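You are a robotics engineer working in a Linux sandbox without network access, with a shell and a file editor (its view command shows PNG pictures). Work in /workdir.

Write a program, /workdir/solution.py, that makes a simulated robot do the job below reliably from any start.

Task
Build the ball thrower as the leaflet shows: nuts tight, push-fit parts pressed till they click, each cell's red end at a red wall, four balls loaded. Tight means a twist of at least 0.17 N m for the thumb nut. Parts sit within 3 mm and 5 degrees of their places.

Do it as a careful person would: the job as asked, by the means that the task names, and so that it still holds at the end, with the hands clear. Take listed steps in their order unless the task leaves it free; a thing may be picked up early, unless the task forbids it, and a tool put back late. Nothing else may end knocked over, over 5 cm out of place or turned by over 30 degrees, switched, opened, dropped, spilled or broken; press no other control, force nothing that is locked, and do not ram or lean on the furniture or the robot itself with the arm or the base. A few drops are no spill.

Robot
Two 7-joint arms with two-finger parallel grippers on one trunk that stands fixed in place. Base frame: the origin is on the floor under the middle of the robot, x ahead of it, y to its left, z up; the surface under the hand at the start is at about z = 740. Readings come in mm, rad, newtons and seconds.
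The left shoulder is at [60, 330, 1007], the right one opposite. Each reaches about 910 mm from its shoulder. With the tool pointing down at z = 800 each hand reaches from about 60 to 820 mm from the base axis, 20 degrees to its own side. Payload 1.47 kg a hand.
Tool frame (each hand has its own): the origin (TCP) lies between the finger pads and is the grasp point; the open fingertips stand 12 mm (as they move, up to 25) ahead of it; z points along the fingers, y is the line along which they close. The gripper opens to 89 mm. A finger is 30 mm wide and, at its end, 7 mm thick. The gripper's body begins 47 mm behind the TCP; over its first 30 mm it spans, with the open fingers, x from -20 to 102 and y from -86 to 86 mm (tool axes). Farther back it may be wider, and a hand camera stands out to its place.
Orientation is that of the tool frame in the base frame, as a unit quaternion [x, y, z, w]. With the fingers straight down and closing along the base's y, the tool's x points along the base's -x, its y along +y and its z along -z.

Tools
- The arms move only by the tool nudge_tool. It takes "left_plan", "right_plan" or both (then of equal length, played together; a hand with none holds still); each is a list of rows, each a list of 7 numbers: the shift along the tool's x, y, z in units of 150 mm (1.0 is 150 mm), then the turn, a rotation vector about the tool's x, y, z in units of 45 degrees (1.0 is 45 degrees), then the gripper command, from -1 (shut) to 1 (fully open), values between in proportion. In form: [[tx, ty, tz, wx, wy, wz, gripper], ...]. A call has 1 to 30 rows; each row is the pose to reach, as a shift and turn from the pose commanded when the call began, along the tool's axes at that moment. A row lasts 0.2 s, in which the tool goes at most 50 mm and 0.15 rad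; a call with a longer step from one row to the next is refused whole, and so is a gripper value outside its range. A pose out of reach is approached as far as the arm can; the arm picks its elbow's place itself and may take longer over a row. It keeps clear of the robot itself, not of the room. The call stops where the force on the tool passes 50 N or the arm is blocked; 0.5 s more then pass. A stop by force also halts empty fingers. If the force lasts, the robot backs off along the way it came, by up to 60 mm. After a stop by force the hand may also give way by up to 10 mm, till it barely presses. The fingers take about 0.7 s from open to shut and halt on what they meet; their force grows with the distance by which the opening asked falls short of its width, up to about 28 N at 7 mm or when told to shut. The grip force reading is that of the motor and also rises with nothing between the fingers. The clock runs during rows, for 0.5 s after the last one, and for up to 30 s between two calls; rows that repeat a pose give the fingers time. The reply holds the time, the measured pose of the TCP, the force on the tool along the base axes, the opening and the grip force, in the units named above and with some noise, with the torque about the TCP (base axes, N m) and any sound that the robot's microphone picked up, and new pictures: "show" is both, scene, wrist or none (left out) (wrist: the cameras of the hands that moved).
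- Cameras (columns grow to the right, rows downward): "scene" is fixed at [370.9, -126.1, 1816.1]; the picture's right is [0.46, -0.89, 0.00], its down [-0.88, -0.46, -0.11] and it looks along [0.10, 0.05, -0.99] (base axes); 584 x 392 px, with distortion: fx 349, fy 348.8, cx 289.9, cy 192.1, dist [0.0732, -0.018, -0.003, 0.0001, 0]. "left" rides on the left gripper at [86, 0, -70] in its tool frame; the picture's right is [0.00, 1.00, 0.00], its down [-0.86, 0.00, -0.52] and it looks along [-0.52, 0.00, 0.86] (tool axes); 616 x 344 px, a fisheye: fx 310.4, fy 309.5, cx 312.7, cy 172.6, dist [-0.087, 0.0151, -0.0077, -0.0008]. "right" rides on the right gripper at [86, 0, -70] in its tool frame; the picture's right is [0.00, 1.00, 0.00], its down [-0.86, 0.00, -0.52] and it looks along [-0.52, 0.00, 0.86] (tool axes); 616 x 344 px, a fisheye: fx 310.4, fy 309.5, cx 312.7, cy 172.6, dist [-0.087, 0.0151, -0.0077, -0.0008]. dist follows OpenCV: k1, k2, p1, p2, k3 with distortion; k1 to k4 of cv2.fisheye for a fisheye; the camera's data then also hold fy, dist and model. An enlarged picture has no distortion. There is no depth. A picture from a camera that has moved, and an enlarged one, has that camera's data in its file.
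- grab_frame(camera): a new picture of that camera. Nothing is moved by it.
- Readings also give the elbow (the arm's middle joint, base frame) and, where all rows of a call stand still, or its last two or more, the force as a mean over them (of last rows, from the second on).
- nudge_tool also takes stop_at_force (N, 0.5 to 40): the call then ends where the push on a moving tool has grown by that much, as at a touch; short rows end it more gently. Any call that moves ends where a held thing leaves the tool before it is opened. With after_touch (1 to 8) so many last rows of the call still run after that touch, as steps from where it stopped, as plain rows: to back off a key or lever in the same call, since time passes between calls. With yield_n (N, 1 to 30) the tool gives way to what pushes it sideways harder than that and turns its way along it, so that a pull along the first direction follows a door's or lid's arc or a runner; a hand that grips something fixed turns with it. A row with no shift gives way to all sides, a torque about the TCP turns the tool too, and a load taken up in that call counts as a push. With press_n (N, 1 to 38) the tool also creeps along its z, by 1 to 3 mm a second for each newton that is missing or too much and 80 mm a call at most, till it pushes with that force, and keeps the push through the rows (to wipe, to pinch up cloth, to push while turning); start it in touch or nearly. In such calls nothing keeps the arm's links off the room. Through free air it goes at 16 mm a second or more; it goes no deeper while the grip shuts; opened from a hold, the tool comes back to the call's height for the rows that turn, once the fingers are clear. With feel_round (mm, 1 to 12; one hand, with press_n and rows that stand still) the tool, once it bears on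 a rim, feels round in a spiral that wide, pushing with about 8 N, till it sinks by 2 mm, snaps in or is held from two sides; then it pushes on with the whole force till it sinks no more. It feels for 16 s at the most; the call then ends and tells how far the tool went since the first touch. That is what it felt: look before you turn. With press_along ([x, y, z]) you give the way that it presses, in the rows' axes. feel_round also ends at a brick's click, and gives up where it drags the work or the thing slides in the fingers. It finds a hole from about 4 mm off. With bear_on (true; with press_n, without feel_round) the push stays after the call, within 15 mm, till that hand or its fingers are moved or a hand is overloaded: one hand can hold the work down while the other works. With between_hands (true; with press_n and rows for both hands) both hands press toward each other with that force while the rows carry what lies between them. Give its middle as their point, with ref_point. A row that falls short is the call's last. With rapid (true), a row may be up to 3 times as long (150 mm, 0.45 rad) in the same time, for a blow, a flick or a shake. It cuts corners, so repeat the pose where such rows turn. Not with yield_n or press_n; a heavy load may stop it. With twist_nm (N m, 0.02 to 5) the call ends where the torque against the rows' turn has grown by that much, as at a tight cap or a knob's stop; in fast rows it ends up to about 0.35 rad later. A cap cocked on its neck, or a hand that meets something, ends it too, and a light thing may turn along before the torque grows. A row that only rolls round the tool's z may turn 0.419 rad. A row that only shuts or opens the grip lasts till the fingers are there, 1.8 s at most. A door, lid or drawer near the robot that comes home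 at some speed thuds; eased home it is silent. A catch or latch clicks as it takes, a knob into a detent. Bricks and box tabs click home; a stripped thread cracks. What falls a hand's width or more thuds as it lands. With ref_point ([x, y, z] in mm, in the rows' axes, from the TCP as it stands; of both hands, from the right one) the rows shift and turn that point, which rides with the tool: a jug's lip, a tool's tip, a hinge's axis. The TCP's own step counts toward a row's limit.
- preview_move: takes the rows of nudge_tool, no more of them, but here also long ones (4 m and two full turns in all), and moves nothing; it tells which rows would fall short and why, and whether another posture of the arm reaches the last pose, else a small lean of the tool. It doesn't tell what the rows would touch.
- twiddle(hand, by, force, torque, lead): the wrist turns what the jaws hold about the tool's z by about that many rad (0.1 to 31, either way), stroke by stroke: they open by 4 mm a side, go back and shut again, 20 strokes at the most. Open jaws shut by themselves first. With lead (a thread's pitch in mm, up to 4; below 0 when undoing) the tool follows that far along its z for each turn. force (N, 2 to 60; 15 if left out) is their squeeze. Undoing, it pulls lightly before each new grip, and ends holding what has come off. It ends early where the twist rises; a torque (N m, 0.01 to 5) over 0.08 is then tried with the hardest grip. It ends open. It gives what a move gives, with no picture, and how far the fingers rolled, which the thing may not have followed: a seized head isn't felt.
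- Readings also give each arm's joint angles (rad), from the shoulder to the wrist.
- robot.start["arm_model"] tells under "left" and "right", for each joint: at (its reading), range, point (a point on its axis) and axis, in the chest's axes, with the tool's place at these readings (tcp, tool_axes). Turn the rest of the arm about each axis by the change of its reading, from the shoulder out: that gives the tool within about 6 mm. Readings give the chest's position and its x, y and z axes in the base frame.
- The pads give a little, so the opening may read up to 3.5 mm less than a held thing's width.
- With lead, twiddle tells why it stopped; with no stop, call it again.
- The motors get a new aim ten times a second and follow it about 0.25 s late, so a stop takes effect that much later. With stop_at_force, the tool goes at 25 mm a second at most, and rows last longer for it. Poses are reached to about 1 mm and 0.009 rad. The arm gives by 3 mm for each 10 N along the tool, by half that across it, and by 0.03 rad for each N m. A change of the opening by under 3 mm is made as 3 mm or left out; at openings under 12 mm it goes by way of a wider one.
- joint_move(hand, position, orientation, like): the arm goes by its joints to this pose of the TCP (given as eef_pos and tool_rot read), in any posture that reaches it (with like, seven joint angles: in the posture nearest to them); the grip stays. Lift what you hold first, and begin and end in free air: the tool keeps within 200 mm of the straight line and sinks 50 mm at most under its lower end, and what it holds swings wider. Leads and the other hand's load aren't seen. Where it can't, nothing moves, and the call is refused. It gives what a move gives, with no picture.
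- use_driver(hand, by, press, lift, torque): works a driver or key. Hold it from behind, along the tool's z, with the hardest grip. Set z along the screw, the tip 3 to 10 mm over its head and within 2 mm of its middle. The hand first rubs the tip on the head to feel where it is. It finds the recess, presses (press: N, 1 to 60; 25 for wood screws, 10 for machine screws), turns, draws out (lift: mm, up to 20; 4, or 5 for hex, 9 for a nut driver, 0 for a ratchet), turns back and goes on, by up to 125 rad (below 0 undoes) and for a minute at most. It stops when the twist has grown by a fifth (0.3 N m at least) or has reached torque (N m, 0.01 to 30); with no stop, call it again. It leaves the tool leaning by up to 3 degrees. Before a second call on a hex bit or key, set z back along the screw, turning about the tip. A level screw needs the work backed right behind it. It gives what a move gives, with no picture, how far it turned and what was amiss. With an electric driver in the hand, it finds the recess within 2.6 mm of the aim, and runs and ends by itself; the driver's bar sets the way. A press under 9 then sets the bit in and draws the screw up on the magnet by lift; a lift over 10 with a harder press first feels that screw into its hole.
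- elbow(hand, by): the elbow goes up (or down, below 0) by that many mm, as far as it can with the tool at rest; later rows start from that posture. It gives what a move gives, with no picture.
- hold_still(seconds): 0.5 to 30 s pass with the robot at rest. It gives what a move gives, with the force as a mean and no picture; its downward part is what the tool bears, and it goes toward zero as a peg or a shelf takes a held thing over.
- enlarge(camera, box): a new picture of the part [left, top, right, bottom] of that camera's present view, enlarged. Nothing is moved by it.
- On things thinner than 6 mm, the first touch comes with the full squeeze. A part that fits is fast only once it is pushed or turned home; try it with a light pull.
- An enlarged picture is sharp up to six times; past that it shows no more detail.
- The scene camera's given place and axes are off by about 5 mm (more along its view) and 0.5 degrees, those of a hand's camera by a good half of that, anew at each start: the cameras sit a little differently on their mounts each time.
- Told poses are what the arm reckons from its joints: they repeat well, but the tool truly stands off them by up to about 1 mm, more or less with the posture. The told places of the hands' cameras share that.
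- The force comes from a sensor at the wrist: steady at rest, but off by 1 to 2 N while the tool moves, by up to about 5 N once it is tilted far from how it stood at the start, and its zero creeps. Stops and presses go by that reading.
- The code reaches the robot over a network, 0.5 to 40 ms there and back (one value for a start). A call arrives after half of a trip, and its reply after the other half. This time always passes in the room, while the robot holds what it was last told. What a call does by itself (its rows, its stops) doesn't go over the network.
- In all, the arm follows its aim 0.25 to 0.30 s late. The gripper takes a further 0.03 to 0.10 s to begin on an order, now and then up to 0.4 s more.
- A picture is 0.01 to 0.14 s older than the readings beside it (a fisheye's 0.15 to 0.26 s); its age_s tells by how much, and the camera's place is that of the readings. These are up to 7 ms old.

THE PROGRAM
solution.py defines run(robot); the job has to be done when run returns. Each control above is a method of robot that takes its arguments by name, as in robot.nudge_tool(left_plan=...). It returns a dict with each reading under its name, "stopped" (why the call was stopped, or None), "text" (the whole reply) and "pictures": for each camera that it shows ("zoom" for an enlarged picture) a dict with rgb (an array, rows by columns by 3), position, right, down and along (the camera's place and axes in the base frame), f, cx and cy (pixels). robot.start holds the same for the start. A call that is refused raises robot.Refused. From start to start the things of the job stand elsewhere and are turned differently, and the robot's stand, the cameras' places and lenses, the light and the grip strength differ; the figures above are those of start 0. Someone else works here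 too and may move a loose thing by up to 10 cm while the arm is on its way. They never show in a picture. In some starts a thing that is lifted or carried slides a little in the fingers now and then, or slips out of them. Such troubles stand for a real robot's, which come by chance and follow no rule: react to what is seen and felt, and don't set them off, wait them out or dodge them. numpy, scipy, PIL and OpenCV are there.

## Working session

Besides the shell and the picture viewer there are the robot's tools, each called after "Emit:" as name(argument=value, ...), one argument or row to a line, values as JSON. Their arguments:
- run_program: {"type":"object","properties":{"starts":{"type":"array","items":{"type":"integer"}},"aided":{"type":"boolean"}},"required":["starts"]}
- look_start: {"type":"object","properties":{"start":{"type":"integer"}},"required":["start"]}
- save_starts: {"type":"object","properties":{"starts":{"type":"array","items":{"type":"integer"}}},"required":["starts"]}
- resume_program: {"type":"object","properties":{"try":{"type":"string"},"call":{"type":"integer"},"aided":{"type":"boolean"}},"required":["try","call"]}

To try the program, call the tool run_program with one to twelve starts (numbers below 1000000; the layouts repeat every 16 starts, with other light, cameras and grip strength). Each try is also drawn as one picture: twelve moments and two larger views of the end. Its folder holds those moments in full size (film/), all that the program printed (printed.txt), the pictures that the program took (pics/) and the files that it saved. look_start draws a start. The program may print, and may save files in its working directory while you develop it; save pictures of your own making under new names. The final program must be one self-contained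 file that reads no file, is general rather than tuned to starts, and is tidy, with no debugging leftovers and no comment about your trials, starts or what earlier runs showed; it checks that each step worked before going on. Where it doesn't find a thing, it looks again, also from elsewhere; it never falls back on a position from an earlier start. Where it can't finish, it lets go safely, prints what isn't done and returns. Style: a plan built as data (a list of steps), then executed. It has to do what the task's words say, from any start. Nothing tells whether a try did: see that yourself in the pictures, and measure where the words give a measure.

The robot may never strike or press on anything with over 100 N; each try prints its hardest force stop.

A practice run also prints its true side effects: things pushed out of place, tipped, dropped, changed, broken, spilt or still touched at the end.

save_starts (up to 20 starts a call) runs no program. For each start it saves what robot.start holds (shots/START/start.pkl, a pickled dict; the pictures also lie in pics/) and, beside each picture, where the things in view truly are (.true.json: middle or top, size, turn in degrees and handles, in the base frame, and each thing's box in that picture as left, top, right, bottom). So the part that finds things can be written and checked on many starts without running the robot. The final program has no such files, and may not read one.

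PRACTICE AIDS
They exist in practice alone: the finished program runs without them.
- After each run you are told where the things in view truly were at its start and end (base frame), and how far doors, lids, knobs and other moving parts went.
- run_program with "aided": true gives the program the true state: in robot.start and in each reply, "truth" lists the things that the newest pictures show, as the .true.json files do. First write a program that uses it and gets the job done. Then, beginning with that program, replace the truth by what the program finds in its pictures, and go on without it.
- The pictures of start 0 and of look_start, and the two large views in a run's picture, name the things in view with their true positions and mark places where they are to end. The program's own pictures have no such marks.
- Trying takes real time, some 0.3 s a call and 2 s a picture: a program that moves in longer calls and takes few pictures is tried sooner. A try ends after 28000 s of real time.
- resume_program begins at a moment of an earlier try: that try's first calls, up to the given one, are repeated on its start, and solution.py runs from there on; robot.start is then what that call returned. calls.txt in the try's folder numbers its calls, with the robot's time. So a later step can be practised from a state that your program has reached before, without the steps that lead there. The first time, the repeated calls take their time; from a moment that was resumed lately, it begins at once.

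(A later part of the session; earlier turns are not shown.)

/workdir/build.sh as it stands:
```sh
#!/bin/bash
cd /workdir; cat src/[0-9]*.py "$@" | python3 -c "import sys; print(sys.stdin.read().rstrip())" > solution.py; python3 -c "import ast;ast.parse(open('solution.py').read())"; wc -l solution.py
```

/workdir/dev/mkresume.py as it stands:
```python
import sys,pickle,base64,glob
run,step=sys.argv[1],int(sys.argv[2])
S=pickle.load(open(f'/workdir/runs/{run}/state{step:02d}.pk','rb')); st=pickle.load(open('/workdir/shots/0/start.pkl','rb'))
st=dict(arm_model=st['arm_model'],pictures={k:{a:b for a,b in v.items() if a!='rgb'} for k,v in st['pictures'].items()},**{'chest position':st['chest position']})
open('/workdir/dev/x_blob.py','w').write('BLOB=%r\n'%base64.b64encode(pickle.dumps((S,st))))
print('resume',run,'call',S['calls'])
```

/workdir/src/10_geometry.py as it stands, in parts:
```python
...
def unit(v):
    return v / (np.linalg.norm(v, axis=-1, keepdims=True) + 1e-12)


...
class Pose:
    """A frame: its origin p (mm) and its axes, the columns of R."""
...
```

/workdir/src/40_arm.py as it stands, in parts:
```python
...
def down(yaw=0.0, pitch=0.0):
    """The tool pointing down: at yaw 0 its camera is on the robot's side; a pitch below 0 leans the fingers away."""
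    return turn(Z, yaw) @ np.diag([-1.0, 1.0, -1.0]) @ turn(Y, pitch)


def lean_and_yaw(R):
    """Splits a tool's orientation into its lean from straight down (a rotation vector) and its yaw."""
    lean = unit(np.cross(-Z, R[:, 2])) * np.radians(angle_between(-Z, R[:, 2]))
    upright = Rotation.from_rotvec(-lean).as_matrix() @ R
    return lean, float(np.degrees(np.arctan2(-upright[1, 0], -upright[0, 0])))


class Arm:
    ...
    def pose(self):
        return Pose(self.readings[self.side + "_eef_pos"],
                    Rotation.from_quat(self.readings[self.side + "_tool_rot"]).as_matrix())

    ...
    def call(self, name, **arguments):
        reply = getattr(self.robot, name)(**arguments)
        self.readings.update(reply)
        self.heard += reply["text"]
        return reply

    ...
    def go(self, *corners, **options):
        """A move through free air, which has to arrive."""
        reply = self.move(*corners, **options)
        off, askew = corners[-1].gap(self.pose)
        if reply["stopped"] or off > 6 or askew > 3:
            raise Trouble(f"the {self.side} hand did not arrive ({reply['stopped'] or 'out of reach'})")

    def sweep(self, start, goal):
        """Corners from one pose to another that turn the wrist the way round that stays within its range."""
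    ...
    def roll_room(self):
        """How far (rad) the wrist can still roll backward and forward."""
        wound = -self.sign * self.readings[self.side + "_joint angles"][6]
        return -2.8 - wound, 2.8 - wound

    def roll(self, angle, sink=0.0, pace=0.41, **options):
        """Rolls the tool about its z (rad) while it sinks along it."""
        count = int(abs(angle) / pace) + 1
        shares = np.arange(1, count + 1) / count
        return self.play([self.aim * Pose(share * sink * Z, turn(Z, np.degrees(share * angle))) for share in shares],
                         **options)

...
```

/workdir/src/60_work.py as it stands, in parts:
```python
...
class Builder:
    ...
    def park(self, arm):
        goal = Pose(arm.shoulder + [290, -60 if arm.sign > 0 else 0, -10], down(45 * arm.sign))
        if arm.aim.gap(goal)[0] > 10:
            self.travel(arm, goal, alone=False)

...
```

View /workdir/runs/011_start0/film.png

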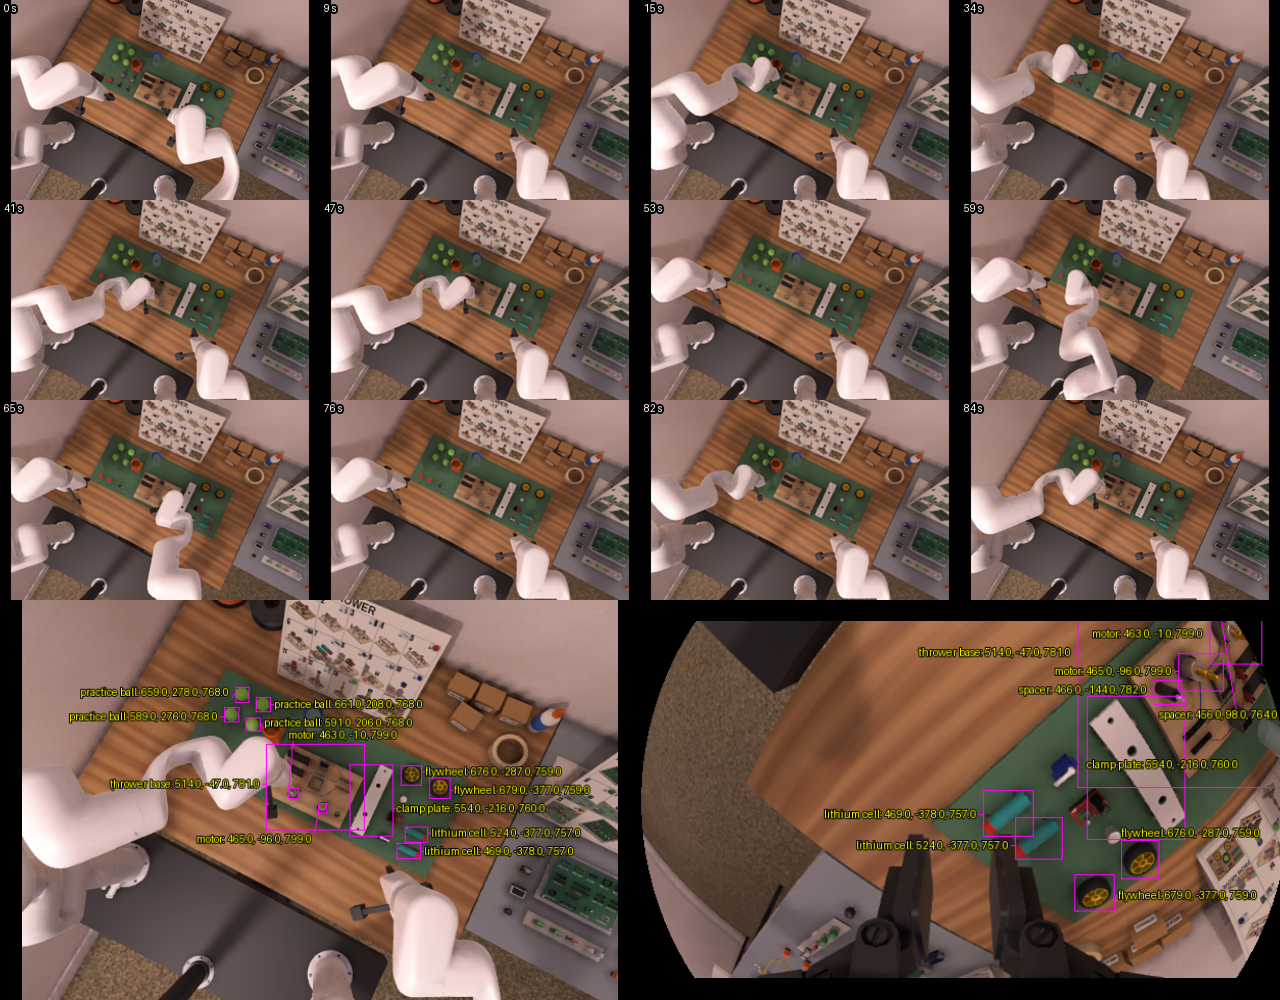

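```bash
cd /workdir && python3 dev/mkresume.py 011_start0 3 && ./build.sh dev/x_common.py dev/x_blob.py dev/x3.py
```

```text
resume 011_start0 call 38
959 solution.py
```

Emit:
resume_program(
  try="011_start0",
  call=38,
)

```text
start 0: the program crashed; ended at 84 s after 6 calls; force stops 0; side effects: none; picture: runs/012_start0/film.png
truly, at the start (base frame, mm): thrower base middle [514.0, -47.0, 781.0], turned -88.0 degrees; clamp plate middle [554.0, -216.0, 760.0], turned 2.0 degrees; motor middle [514.0, 123.0, 781.0], turned -88.0 degrees; spacer middle [449.0, 121.0, 764.0], turned -88.0 degrees; motor middle [512.0, 183.0, 781.0], turned -88.0 degrees; spacer middle [447.0, 176.0, 764.0], turned -88.0 degrees; practice ball middle [589.0, 276.0, 768.0], turned -88.0 degrees; practice ball middle [591.0, 206.0, 768.0], turned -88.0 degrees; practice ball middle [659.0, 278.0, 768.0], turned -88.0 degrees; practice ball middle [661.0, 208.0, 768.0], turned -88.0 degrees; thumb nut middle [450.0, 242.0, 755.0], turned -88.0 degrees; flywheel middle [676.0, -287.0, 759.0], turned -88.0 degrees; lithium cell middle [469.0, -378.0, 757.0], turned -88.0 degrees; thumb nut middle [449.0, 302.0, 755.0], turned -88.0 degrees; flywheel middle [679.0, -377.0, 759.0], turned -88.0 degrees; lithium cell middle [524.0, -377.0, 757.0], turned -88.0 degrees
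truly, at the end (base frame, mm): thrower base middle [514.0, -47.0, 781.0], turned -88.0 degrees; clamp plate middle [554.0, -216.0, 760.0], turned 2.0 degrees; motor middle [465.0, -96.0, 799.0], turned -118.0 degrees; spacer middle [466.0, -144.0, 782.0], turned -116.0 degrees; motor middle [463.0, -1.0, 799.0], turned -91.0 degrees; spacer middle [454.0, 101.0, 764.0], turned -120.0 degrees; practice ball middle [589.0, 276.0, 768.0], turned -88.0 degrees; practice ball middle [591.0, 206.0, 768.0], turned -88.0 degrees; practice ball middle [659.0, 278.0, 768.0], turned -88.0 degrees; practice ball middle [661.0, 208.0, 768.0], turned -88.0 degrees; thumb nut middle [450.0, 242.0, 755.0], turned -88.0 degrees; flywheel middle [676.0, -287.0, 759.0], turned -88.0 degrees; lithium cell middle [469.0, -378.0, 757.0], turned -88.0 degrees; thumb nut middle [449.0, 301.0, 755.0], turned -88.0 degrees; flywheel middle [679.0, -377.0, 759.0], turned -88.0 degrees; lithium cell middle [524.0, -377.0, 757.0], turned -88.0 degrees
=== step 3 after call 38 t=71.7
spacer left cost 2.8808462443470813 lean 0.00011459665254114654
 lying [ 0.36  0.25 -0.56 -0.18  0.21  0.01] 0.69
   [80.8] nudge_tool {'stop_at_force': 6} pos [447.1 176.8 784.1] F [0.2 0.6 0.4] M [-0.09  0.02  0.  ] w 29.2 g 0.1 | 
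  at grasp [-0.15  0.27  0.32 -0.17  0.05 -0.1 ]
 width 14.9 F [-0.1  0.4  0.2] held [ 0.05  0.   36.66] t 82.0
   [84.0] nudge_tool {} pos [462.3  47.6 890.4] F [ 0.8  0.7 -0.5] M [-0.11  0.1   0.  ] w 0.0 g 22.7 | heard: thud / stopped in row 8 (left hand): the held thing left the tool; the commanded pose is now the measured one
Traceback (most recent call last):
  File "solution.py", line 957, in run
    dump_state(b,k); t=time.time(); one(b,k); print('  real',round(time.time()-t))
                                    ~~~^^^^^
  File "solution.py", line 904, in one
    b.travel(arm,S.shifted((entry+9)*Z)*held.inverse(),load=(kind.shape,held));
    ~~~~~~~~^^^^^^^^^^^^^^^^^^^^^^^^^^^^^^^^^^^^^^^^^^^^^^^^^^^^^^^^^^^^^^^^^^
  File "solution.py", line 761, in travel
    arm.go(*rise, *arm.sweep(first, last), *fall, rest=rest)
    ~~~~~~^^^^^^^^^^^^^^^^^^^^^^^^^^^^^^^^^^^^^^^^^^^^^^^^^^
  File "solution.py", line 619, in go
    raise Trouble(f"the {self.side} hand did not arrive ({reply['stopped'] or 'out of reach'})")
<run_path>.Trouble: the left hand did not arrive (stopped in row 8 (left hand): the held thing left the tool; the commanded pose is now the measured one)
```

```bash
cd /workdir && ./build.sh dev/x_common.py dev/x3.py
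```

```text
958 solution.py
```

Emit:
run_program(
  starts=[16],
)

```text
start 16: the program crashed; ended at 356 s after 212 calls; force stops 0; side effects: none; picture: runs/013_start16/film.png
truly, at the start (base frame, mm): thrower base middle [514.0, -47.0, 781.0], turned -88.0 degrees; clamp plate middle [554.0, -216.0, 760.0], turned 2.0 degrees; motor middle [514.0, 123.0, 781.0], turned -88.0 degrees; spacer middle [449.0, 121.0, 764.0], turned -88.0 degrees; motor middle [512.0, 183.0, 781.0], turned -88.0 degrees; spacer middle [447.0, 176.0, 764.0], turned -88.0 degrees; practice ball middle [589.0, 276.0, 768.0], turned -88.0 degrees; practice ball middle [591.0, 206.0, 768.0], turned -88.0 degrees; practice ball middle [659.0, 278.0, 768.0], turned -88.0 degrees; practice ball middle [661.0, 208.0, 768.0], turned -88.0 degrees; thumb nut middle [450.0, 242.0, 755.0], turned -88.0 degrees; flywheel middle [676.0, -287.0, 759.0], turned -88.0 degrees; lithium cell middle [469.0, -378.0, 757.0], turned -88.0 degrees; thumb nut middle [449.0, 302.0, 755.0], turned -88.0 degrees; flywheel middle [679.0, -377.0, 759.0], turned -88.0 degrees; lithium cell middle [524.0, -377.0, 757.0], turned -88.0 degrees
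truly, at the end (base frame, mm): thrower base middle [513.0, -43.0, 781.0], turned -89.0 degrees; clamp plate middle [464.0, -43.0, 800.0], turned 91.0 degrees; motor middle [464.0, -91.0, 799.0], turned -120.0 degrees; spacer middle [464.0, -139.0, 782.0], turned -118.0 degrees; motor middle [464.0, 4.0, 799.0], turned -90.0 degrees; spacer middle [463.0, 52.0, 782.0], turned -104.0 degrees; practice ball middle [589.0, 276.0, 768.0], turned -88.0 degrees; practice ball middle [591.0, 206.0, 768.0], turned -88.0 degrees; practice ball middle [659.0, 278.0, 768.0], turned -88.0 degrees; practice ball middle [661.0, 208.0, 768.0], turned -88.0 degrees; thumb nut middle [464.0, -140.0, 810.0], turned 172.0 degrees; flywheel middle [676.0, -287.0, 759.0], turned -88.0 degrees; lithium cell middle [469.0, -378.0, 757.0], turned -88.0 degrees; thumb nut middle [463.0, 52.0, 810.0], turned -162.0 degrees; flywheel middle [679.0, -377.0, 759.0], turned -88.0 degrees; lithium cell middle [524.0, -377.0, 757.0], turned -88.0 degrees
ge_tool {'twist_nm': 0.25} pos [461.7  51.3 832.3] F [-0.6 -0.2  0.4] M [ 0.04  0.17 -0.17] w 23.2 g 28.3 | stopped in row 5 (left hand): the torque grew by the amount asked; the commanded pose is now the measured one
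   left (-1.5419999999999998, 4.058)
   [342.6] nudge_tool {} pos [461.8  51.6 832.3] F [-0.8 -3.5  0.5] M [ 0.31  0.07 -0.03] w 23.2 g 28.1 | 
   [343.9] nudge_tool {} pos [462.6  52.  832.3] F [ 0.1 -0.8  0.2] M [-0.06  0.08  0.44] w 23.2 g 28.5 | 
   [345.3] nudge_tool {} pos [463.1  52.4 832.2] F [0.1 1.7 0.2] M [-0.06  0.03  0.49] w 23.6 g 28.0 | 
   [346.7] nudge_tool {} pos [462.4  52.4 832.2] F [-0.4  0.6  0.3] M [ 0.18 -0.03  0.29] w 24.0 g 27.7 | 
  final base [-2.98 -0.15 -0.03  0.21  0.55 -1.23] 0.61 part-seat [-0.41 -0.   -0.45] [-0.57  0.22  0.  ] 0.8
  real 176
=== step 7 after call 211 t=349.7
flywheel right cost 3.565845749457676 lean 0.00011459665254114654
   [355.5] nudge_tool {} pos [404.1 157.8 940.6] F [-0.1 -0.2  0.3] M [0.03 0.   0.01] w 33.2 g 0.1 | the left forearm leant on something, up to 50 N / hardest press of base, trunk or arm so far: 49 N / stops so far: 1 / stopped in row 13 (left hand): the arm was blocked (forearm on something outside); the commanded pose is now the measured one
Traceback (most recent call last):
  File "solution.py", line 956, in run
    dump_state(b,k); t=time.time(); one(b,k); print('  real',round(time.time()-t))
                                    ~~~^^^^^
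  File "solution.py", line 894, in one
    b.travel(arm,tool.shifted(rise*Z))
    ~~~~~~~~^^^^^^^^^^^^^^^^^^^^^^^^^^
  File "solution.py", line 744, in travel
    self.park(self.arms[arm.sign > 0])
    ~~~~~~~~~^^^^^^^^^^^^^^^^^^^^^^^^^
  File "solution.py", line 739, in park
    self.travel(arm, goal, alone=False)
    ~~~~~~~~~~~^^^^^^^^^^^^^^^^^^^^^^^^
  File "solution.py", line 761, in travel
    arm.go(*rise, *arm.sweep(first, last), *fall, rest=rest)
    ~~~~~~^^^^^^^^^^^^^^^^^^^^^^^^^^^^^^^^^^^^^^^^^^^^^^^^^^
  File "solution.py", line 619, in go
    raise Trouble(f"the {self.side} hand did not arrive ({reply['stopped'] or 'out of reach'})")
<run_path>.Trouble: the left hand did not arrive (stopped in row 13 (left hand): the arm was blocked (forearm on something outside); the commanded pose is now the measured one)
```

```bash
cd /workdir; cut -c1-230 runs/013_start16/printed.txt | sed -n '/=== step 4/,$p' | head -120; grep -E "touch: off|held moved" runs/013_start16/printed.txt | head -12
```

```text
=== step 4 after call 52 t=94.4
clamp plate right cost 4.064408091808895 lean 0.00011459665254114654
 lying [-1.09  0.38 -0.6  -0.04  0.17  0.15] 0.85
   [105.0] nudge_tool {'stop_at_force': 6} pos [ 555.  -216.6  777.2] F [0. 0. 0.] M [-0.01  0.01  0.01] w 56.4 g 0.1 | 
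  at grasp [ 0.35  0.07 -0.64 -0.16  0.06  0.1 ]
 width 42.0 F [-0.1  0.1  0.5] held [ 0.23  0.   19.2 ] t 106.5
  b base [ 1.44  0.95 -0.94  0.02  0.14  0.13] 0.51 held moved [ 0.26  0.45  0.04  0.38  0.01 -0.04] 0.8 | part-seat [-1.93 -1.57 45.81] [ 0.52 -0.19 -0.19] w 42.0
  above: off [ 0.29  0.77 39.31 -0.12  0.06  0.19]
   [116.3] nudge_tool {'stop_at_force': 4} pos [464.8 -48.8 815.8] F [-0.1  0.1  0.2] M [-0.03 -0.03  0.  ] w 42.0 g 27.4 | stopped in row 15 (right hand): the force on the tool changed by as much as was asked; the commanded pose 
  after touch: off [-0.22  0.18  0.61 -0.12  0.06 -0.29]
  c base [ 1.15  0.56 -0.36 -0.07  0.31  0.19] 0.6 held moved [-0.06 -0.31  0.01 -0.11 -0.15  0.02] 0.71 | part-seat [-0.2   0.23 -0.04] [ 0.09 -0.26  0.25] w 42.0
  final base [ 1.11  0.23 -0.15 -0.05  0.32  0.16] 0.54 part-seat [-0.17  0.35 -0.18] [-0.19 -0.28  0.27] 0.84
  real 32
=== step 5 after call 65 t=119.1
thumb nut left cost 3.3969597016608977 lean 0.00011459665254114654
 lying [ 0.37  0.42  0.19  0.03  0.28 -0.  ] 0.75
   [129.1] nudge_tool {'stop_at_force': 6} pos [449.7 242.1 776.9] F [-0.1 -0.1  0.7] M [ 0.01 -0.02  0.01] w 38.8 g 0.1 | 
  at grasp [-0.19  0.58 -0.13 -0.08 -0.09 -0.09]
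 width 24.0 F [-0.1 -0.2  0.6] held [ 0.58  0.   28.61] t 130.1
  b base [ 0.11 -1.6   1.2  -0.38  0.26 -0.05] 0.47 held moved [ 0.08  0.29 -0.32  0.24 -0.33  0.  ] 0.66 | part-seat [-0.75  1.9  17.88] [ 0.01 -0.69 -0.  ] w 24.0
  above: off [ 0.3   0.56 13.98  0.23  0.04  0.  ]
   [136.8] nudge_tool {'stop_at_force': 4} pos [ 467.3 -144.5  840.3] F [0.3 0.3 0.6] M [ 0.01 -0.05  0.01] w 24.0 g 27.8 | stopped in row 5 (left hand): the force on the tool changed by as much as was asked; the commanded pose no
  after touch: off [-0.5   0.58  8.28  0.13 -0.09  0.  ]
   [154.3] nudge_tool {'press_n': 10, 'press_along': [np.float64(-0.007909326647593112), np.float64(-0.001191597240132835), np.float64(0.9999680108123454)], 'feel_round': 2} pos [ 467.6 -144.   835.7] F [2.6 1.8 7.7] M [0.18 0.02 
  after feel: off [-0.99  0.9   3.68 -0.08 -0.23  0.34]
  c base [-0.39 -0.47 -0.42 -0.39  0.07  0.45] 0.51 held moved [ 0.52 -0.21  1.24 -0.29 -0.23  0.  ] 0.73 | part-seat [-0.76 -0.45  6.22] [-0.03 -0.52  0.  ] w 23.6
  stroke 0 nut in base [ 95.5  -49.96  60.17] 0.73 in hand [-0.68  3.73 12.6 ] tcp z 830.5
   [165.2] nudge_tool {'twist_nm': 0.25} pos [ 466.4 -143.9  836.9] F [-3.1  0.1  1.7] M [ 0.   -0.04  0.03] w 24.8 g 27.7 | 
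   left (-5.256, 0.34399999999999986)
  stroke 1 nut in base [ 95.07 -49.8   59.5 ] 0.74 in hand [ 0.45 -0.01 19.4 ] tcp z 836.6
   [175.6] nudge_tool {'twist_nm': 0.25} pos [ 466.6 -143.8  836.8] F [-2.3 -1.5  1. ] M [0.   0.04 0.02] w 23.2 g 28.0 | 
   left (-5.242, 0.35799999999999965)
  stroke 2 nut in base [ 95.48 -49.82  58.34] 0.76 in hand [-0.36 -0.06 20.56] tcp z 836.6
   [186.0] nudge_tool {'twist_nm': 0.25} pos [ 466.9 -143.9  834.8] F [0.1 0.  0.3] M [0.02 0.03 0.  ] w 24.4 g 28.1 | 
   left (-5.257, 0.34299999999999997)
  stroke 3 nut in base [ 95.12 -49.95  57.74] 0.7 in hand [-0.2  -0.06 19.36] tcp z 834.8
   [196.2] nudge_tool {'twist_nm': 0.25} pos [ 466.9 -143.7  835.4] F [-0.2  0.   1.3] M [ 0.04 -0.04  0.03] w 24.8 g 27.6 | 
   left (-5.254, 0.34599999999999964)
  stroke 4 nut in base [ 95.22 -49.71  57.09] 0.69 in hand [ 0.05  0.22 20.41] tcp z 835.2
   [206.4] nudge_tool {'twist_nm': 0.25} pos [ 467.1 -143.9  833.5] F [-0.3 -0.5  0.7] M [ 0.04  0.   -0.02] w 23.2 g 27.2 | 
   left (-5.25, 0.34999999999999964)
  stroke 5 nut in base [ 95.21 -49.76  55.91] 0.7 in hand [ 0.11 -0.03 19.99] tcp z 833.6
   [216.6] nudge_tool {'twist_nm': 0.25} pos [ 467.2 -143.7  832.7] F [ 0.1 -1.7  0.1] M [ 0.11  0.02 -0.02] w 24.4 g 28.1 | 
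   left (-5.259, 0.34099999999999975)
  stroke 6 nut in base [ 95.01 -49.86  55.5 ] 0.69 in hand [ 0.12 -0.6  19.3 ] tcp z 832.5
   [227.2] nudge_tool {'twist_nm': 0.25} pos [ 466.5 -144.   832.9] F [-0.3 -0.1  0.3] M [ 0.   -0.04 -0.02] w 24.8 g 27.7 | 
   left (-5.257, 0.34299999999999997)
  stroke 7 nut in base [ 94.89 -50.18  54.7 ] 0.71 in hand [-0.07  0.43 20.01] tcp z 832.4
   [236.0] nudge_tool {'twist_nm': 0.25} pos [ 468.2 -142.6  831.9] F [-0.5  1.4  0.3] M [-0.04  0.1  -0.29] w 23.2 g 28.0 | stopped in row 6 (left hand): the torque grew by the amount asked; the commanded pose is now the measured
   left (-1.8609999999999998, 3.739)
   [237.2] nudge_tool {} pos [ 468.1 -142.7  831.9] F [ 0.3  1.5 -0.1] M [ 0.2   0.07 -0.11] w 23.2 g 27.8 | 
   [238.6] nudge_tool {} pos [ 467.7 -143.   831.8] F [0.8 0.1 0.1] M [ 0.15 -0.11  0.25] w 23.2 g 28.3 | 
   [240.0] nudge_tool {} pos [ 467.2 -143.3  831.8] F [-0.1  0.   0.4] M [-0.06 -0.11  0.38] w 23.2 g 27.8 | 
   [241.4] nudge_tool {} pos [ 467.1 -143.3  831.8] F [-0.7 -0.1  0.7] M [-0.05 -0.03  0.46] w 23.2 g 27.6 | 
  final base [-0.62 -0.64 -0.37 -0.44 -0.36 -0.15] 0.75 part-seat [ 0.01 -0.33 -0.5 ] [ 0.12 -0.93  0.  ] 0.8
  real 240
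=== step 6 after call 139 t=243.9
thumb nut left cost 2.795898096212227 lean 0.00011459665254114654
 lying [ 0.24  0.29  0.17 -0.1   0.21  0.  ] 0.77
   [252.7] nudge_tool {'stop_at_force': 6} pos [447.6 301.1 776.4] F [-0.1 -0.3  0.4] M [ 0.05 -0.01  0.01] w 39.6 g 0.1 | 
  at grasp [ 0.67  0.49  0.35 -0.06 -0.05  0.23]
 width 24.0 F [-0.5 -0.1  0.2] held [-0.39  0.   28.33] t 253.9
  b base [-1.   -0.95 -0.85 -0.16  0.07 -0.  ] 0.55 held moved [ 0.54  0.56  0.06  0.56 -0.33  0.  ] 0.67 | part-seat [ 0.07  1.7  20.22] [ 0.54 -0.56  0.  ] w 24.0
  above: off [ 0.12 -0.03 14.4  -0.    0.07  0.  ]
   [260.1] nudge_tool {'stop_at_force': 4} pos [459.7  48.5 836.4] F [0.  0.1 0.7] M [0.04 0.03 0.02] w 24.0 g 27.8 | stopped in row 5 (left hand): the force on the tool changed by as much as was asked; the commanded pose now lies
  after touch: off [-0.18 -0.02  6.7   0.11  0.1   0.  ]
  c base [-0.92 -0.87 -0.44 -0.33 -0.05  0.05] 0.55 held moved [-0.51  0.02  0.1   0.07 -0.15  0.  ] 0.65 | part-seat [ 0.12 -0.68  6.44] [-0.02 -0.25  0.  ] w 24.0
  stroke 0 nut in base [-96.03 -50.6   60.23] 0.73 in hand [ 0.16  0.48 18.27] tcp z 836.2
   [270.7] nudge_tool {'twist_nm': 0.25} pos [460.5  48.4 837.4] F [-0.9  0.2  2.6] M [-0.01  0.04  0.03] w 24.8 g 28.0 | 
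   left (-5.1579999999999995, 0.4419999999999997)
  stroke 1 nut in base [-96.72 -50.59  59.5 ] 0.79 in hand [ 0.1  0.  19.4] tcp z 836.6
   [280.9] nudge_tool {'twist_nm': 0.25} pos [460.1  49.4 835.8] F [-0.5  2.4  0.1] M [0.08 0.06 0.02] w 23.2 g 27.9 | 
   left (-5.207, 0.3929999999999998)
  stroke 2 nut in base [-97.13 -50.13  58.43] 0.76 in hand [ 0.3   0.55 19.87] tcp z 836.0
   [291.3] nudge_tool {'twist_nm': 0.25} pos [461.3  49.1 835.3] F [-0.6  0.5  0.3] M [0.07 0.03 0.04] w 24.8 g 27.4 | 
   left (-5.212, 0.3879999999999999)
  stroke 3 nut in base [-97.07 -49.81  57.6 ] 0.78 in hand [-0.04  0.16 20.1 ] tcp z 835.4
   [301.6] nudge_tool {'twist_nm': 0.25} pos [461.2  49.1 834.9] F [-0.8  0.8  0. ] M [0.04 0.01 0.02] w 24.4 g 27.9 | 
   left (-5.217, 0.383)
  stroke 4 nut in base [-97.53 -49.86  56.82] 0.79 in hand [ 0.7  -0.11 20.08] tcp z 834.6
   [312.1] nudge_tool {'twist_nm': 0.25} pos [461.5  49.8 833.8] F [0.2 1.4 0.5] M [0.03 0.01 0.03] w 23.6 g 27.9 | 
   left (-5.226, 0.37399999999999967)
  stroke 5 nut in base [-98.02 -49.19  56.09] 0.73 in hand [ 0.62  0.23 20.01] tcp z 833.8
   [322.4] nudge_tool {'twist_nm': 0.25} pos [461.   51.2 833. ] F [-3.4  0.7  1.2] M [ 0.08 -0.05  0.03] w 24.8 g 27.9 | 
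   left (-5.226, 0.37399999999999967)
  stroke 6 nut in base [-98.54 -49.28  55.14] 0.76 in hand [ 0.35  0.26 19.96] tcp z 832.8
   [332.9] nudge_tool {'twist_nm': 0.25} pos [462.4  50.7 831.9] F [ 0.3 -0.3  0.5] M [ 0.06 -0.06  0.03] w 24.4 g 27.8 | 
   left (-5.226, 0.37399999999999967)
  stroke 7 nut in base [-99.13 -48.61  54.31] 0.78 in hand [ 1.11  0.41 19.1 ] tcp z 831.1
   [341.4] nudge_tool {'twist_nm': 0.25} pos [461.7  51.3 832.3] F [-0.6 -0.2  0.4] M [ 0.04  0.17 -0.17] w 23.2 g 28.3 | stopped in row 5 (left hand): the torque grew by the amount asked; the commanded pose is now the measured on
   left (-1.5419999999999998, 4.058)
   [342.6] nudge_tool {} pos [461.8  51.6 832.3] F [-0.8 -3.5  0.5] M [ 0.31  0.07 -0.03] w 23.2 g 28.1 | 
   [343.9] nudge_tool {} pos [462.6  52.  832.3] F [ 0.1 -0.8  0.2] M [-0.06  0.08  0.44] w 23.2 g 28.5 | 
   [345.3] nudge_tool {} pos [463.1  52.4 832.2] F [0.1 1.7 0.2] M [-0.06  0.03  0.49] w 23.6 g 28.0 | 
   [346.7] nudge_tool {} pos [462.4  52.4 832.2] F [-0.4  0.6  0.3] M [ 0.18 -0.03  0.29] w 24.0 g 27.7 | 
  final base [-2.98 -0.15 -0.03  0.21  0.55 -1.23] 0.61 part-seat [-0.41 -0.   -0.45] [-0.57  0.22  0.  ] 0.8
  real 176
=== step 7 after call 211 t=349.7
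flywheel right cost 3.565845749457676 lean 0.00011459665254114654
   [355.5] nudge_tool {} pos [404.1 157.8 940.6] F [-0.1 -0.2  0.3] M [0.03 0.   0.01] w 33.2 g 0.1 | the left forearm leant on something, up to 50 N / hardest press of base, trunk or arm so far: 49 N / stops so far: 1 / stopped i
Traceback (most recent call last):
  File "solution.py", line 956, in run
    dump_state(b,k); t=time.time(); one(b,k); print('  real',round(time.time()-t))
                                    ~~~^^^^^
  File "solution.py", line 894, in one
    b.travel(arm,tool.shifted(rise*Z))
    ~~~~~~~~^^^^^^^^^^^^^^^^^^^^^^^^^^
  File "solution.py", line 744, in travel
    self.park(self.arms[arm.sign > 0])
    ~~~~~~~~~^^^^^^^^^^^^^^^^^^^^^^^^^
  File "solution.py", line 739, in park
    self.travel(arm, goal, alone=False)
    ~~~~~~~~~~~^^^^^^^^^^^^^^^^^^^^^^^^
  File "solution.py", line 761, in travel
    arm.go(*rise, *arm.sweep(first, last), *fall, rest=rest)
    ~~~~~~^^^^^^^^^^^^^^^^^^^^^^^^^^^^^^^^^^^^^^^^^^^^^^^^^^
```

View /workdir/runs/013_start16/film.png

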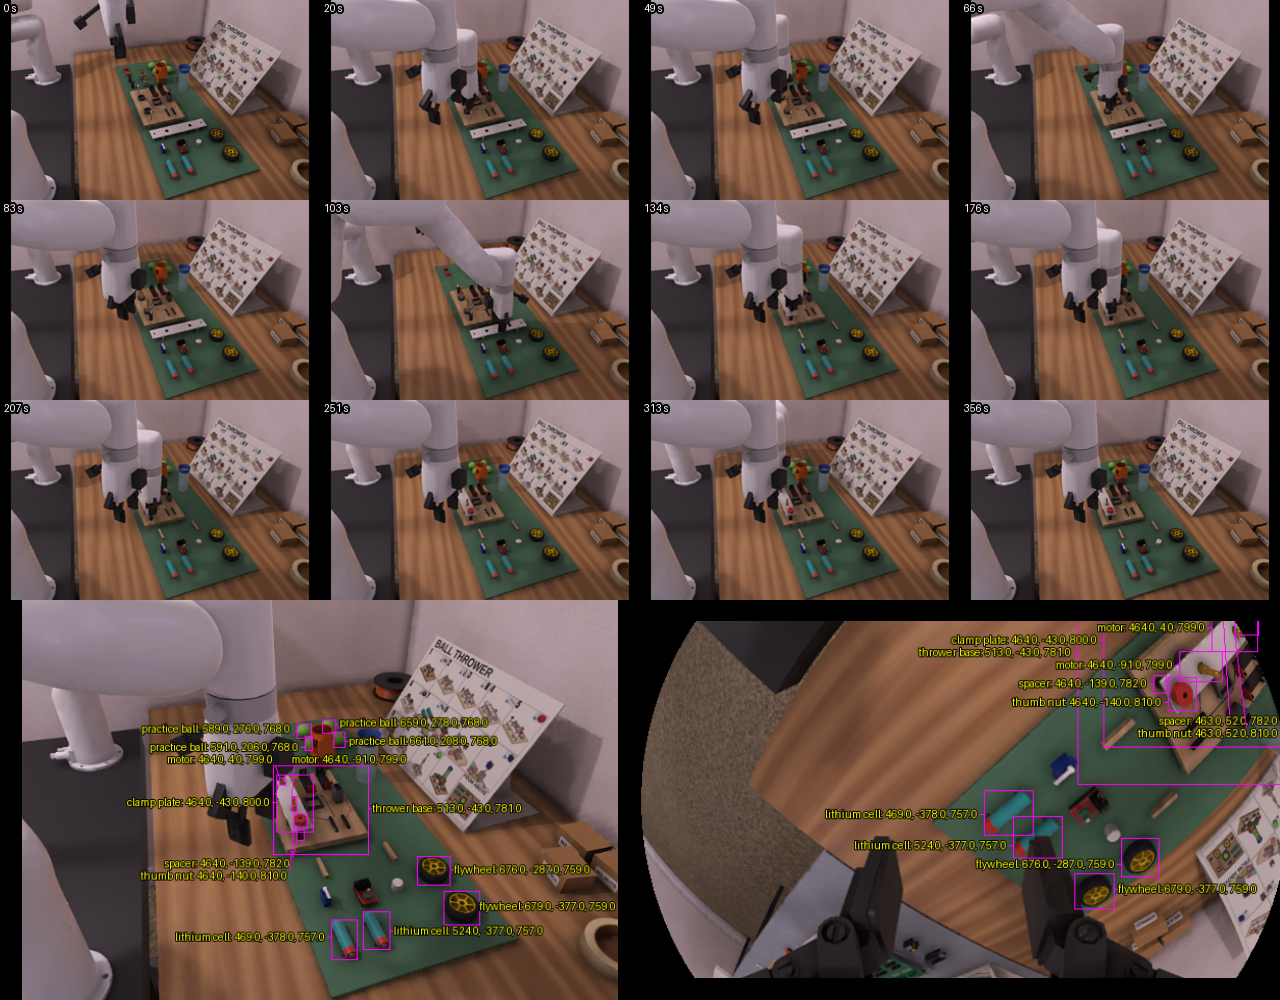

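```bash
cd /workdir && cat > dev/x4.py <<'E'
def swivel(arm):
    t=arm.pose; w=t.p-247*t.R[:,2]-arm.shoulder; e=np.array(arm.readings[arm.side+'_elbow'])-arm.shoulder
    u=unit(w); up=unit(Z-u*u[2]); side=np.cross(up,u)*arm.sign
    return np.degrees(np.arctan2(e@side,e@up))
def run(robot):
    b=Builder(robot); b.things=[]; arm=b.arms[0]
    def say(n): print(f"{n:14s} t {arm.readings['time_s']:.1f} sw {swivel(arm):.1f} el",np.array(arm.readings['left_elbow']),'q',np.array(arm.readings['left_joint angles']),arm.pose.p,round(lean_and_yaw(arm.pose.R)[1]))
    say('start'); b.park(b.arms[1])
    r=arm.call('elbow',hand='left',by=100); say('elbow+100'); print(r['text'].split('\n')[-3:])
    arm.aim=arm.pose
    A=Pose((460,50,960),down(0)); arm.go(*arm.sweep(arm.aim,A)); say('A')
    arm.roll(arm.roll_room()[0]); say('roll back')
    arm.roll(arm.roll_room()[1],sink=1); say('roll fwd')
    arm.roll(arm.roll_room()[0]); say('roll back')
    arm.go(*arm.sweep(arm.aim,A)); say('slow to 0')
    arm.call('elbow',hand='left',by=100); say('elbow+100')
    arm.go(*arm.sweep(arm.aim,Pose(A.p,down(120)))); say('slow to 120')
    arm.go(*arm.sweep(arm.aim,A)); say('slow to 0')
    arm.go(Pose((450,300,960),down(0))); say('left')
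    arm.go(Pose((650,280,960),down(0))); say('far')
    arm.go(Pose((500,-140,960),down(0))); say('right')
    arm.go(A); say('A')
    arm.call('elbow',hand='left',by=100); say('elbow+100')
    arm.go(Pose(A.p,down(0,40))); say('pitch 40')
    arm.go(*arm.sweep(arm.aim,Pose(A.p,down(90,40)))); say('yaw90 pitch 40')
    arm.go(*arm.sweep(arm.aim,Pose(A.p,down(90,-40)))); say('yaw90 pitch -40')
    arm.go(*arm.sweep(arm.aim,A)); say('A')
E
./build.sh dev/x_common.py dev/x4.py
```

```text
882 solution.py
```

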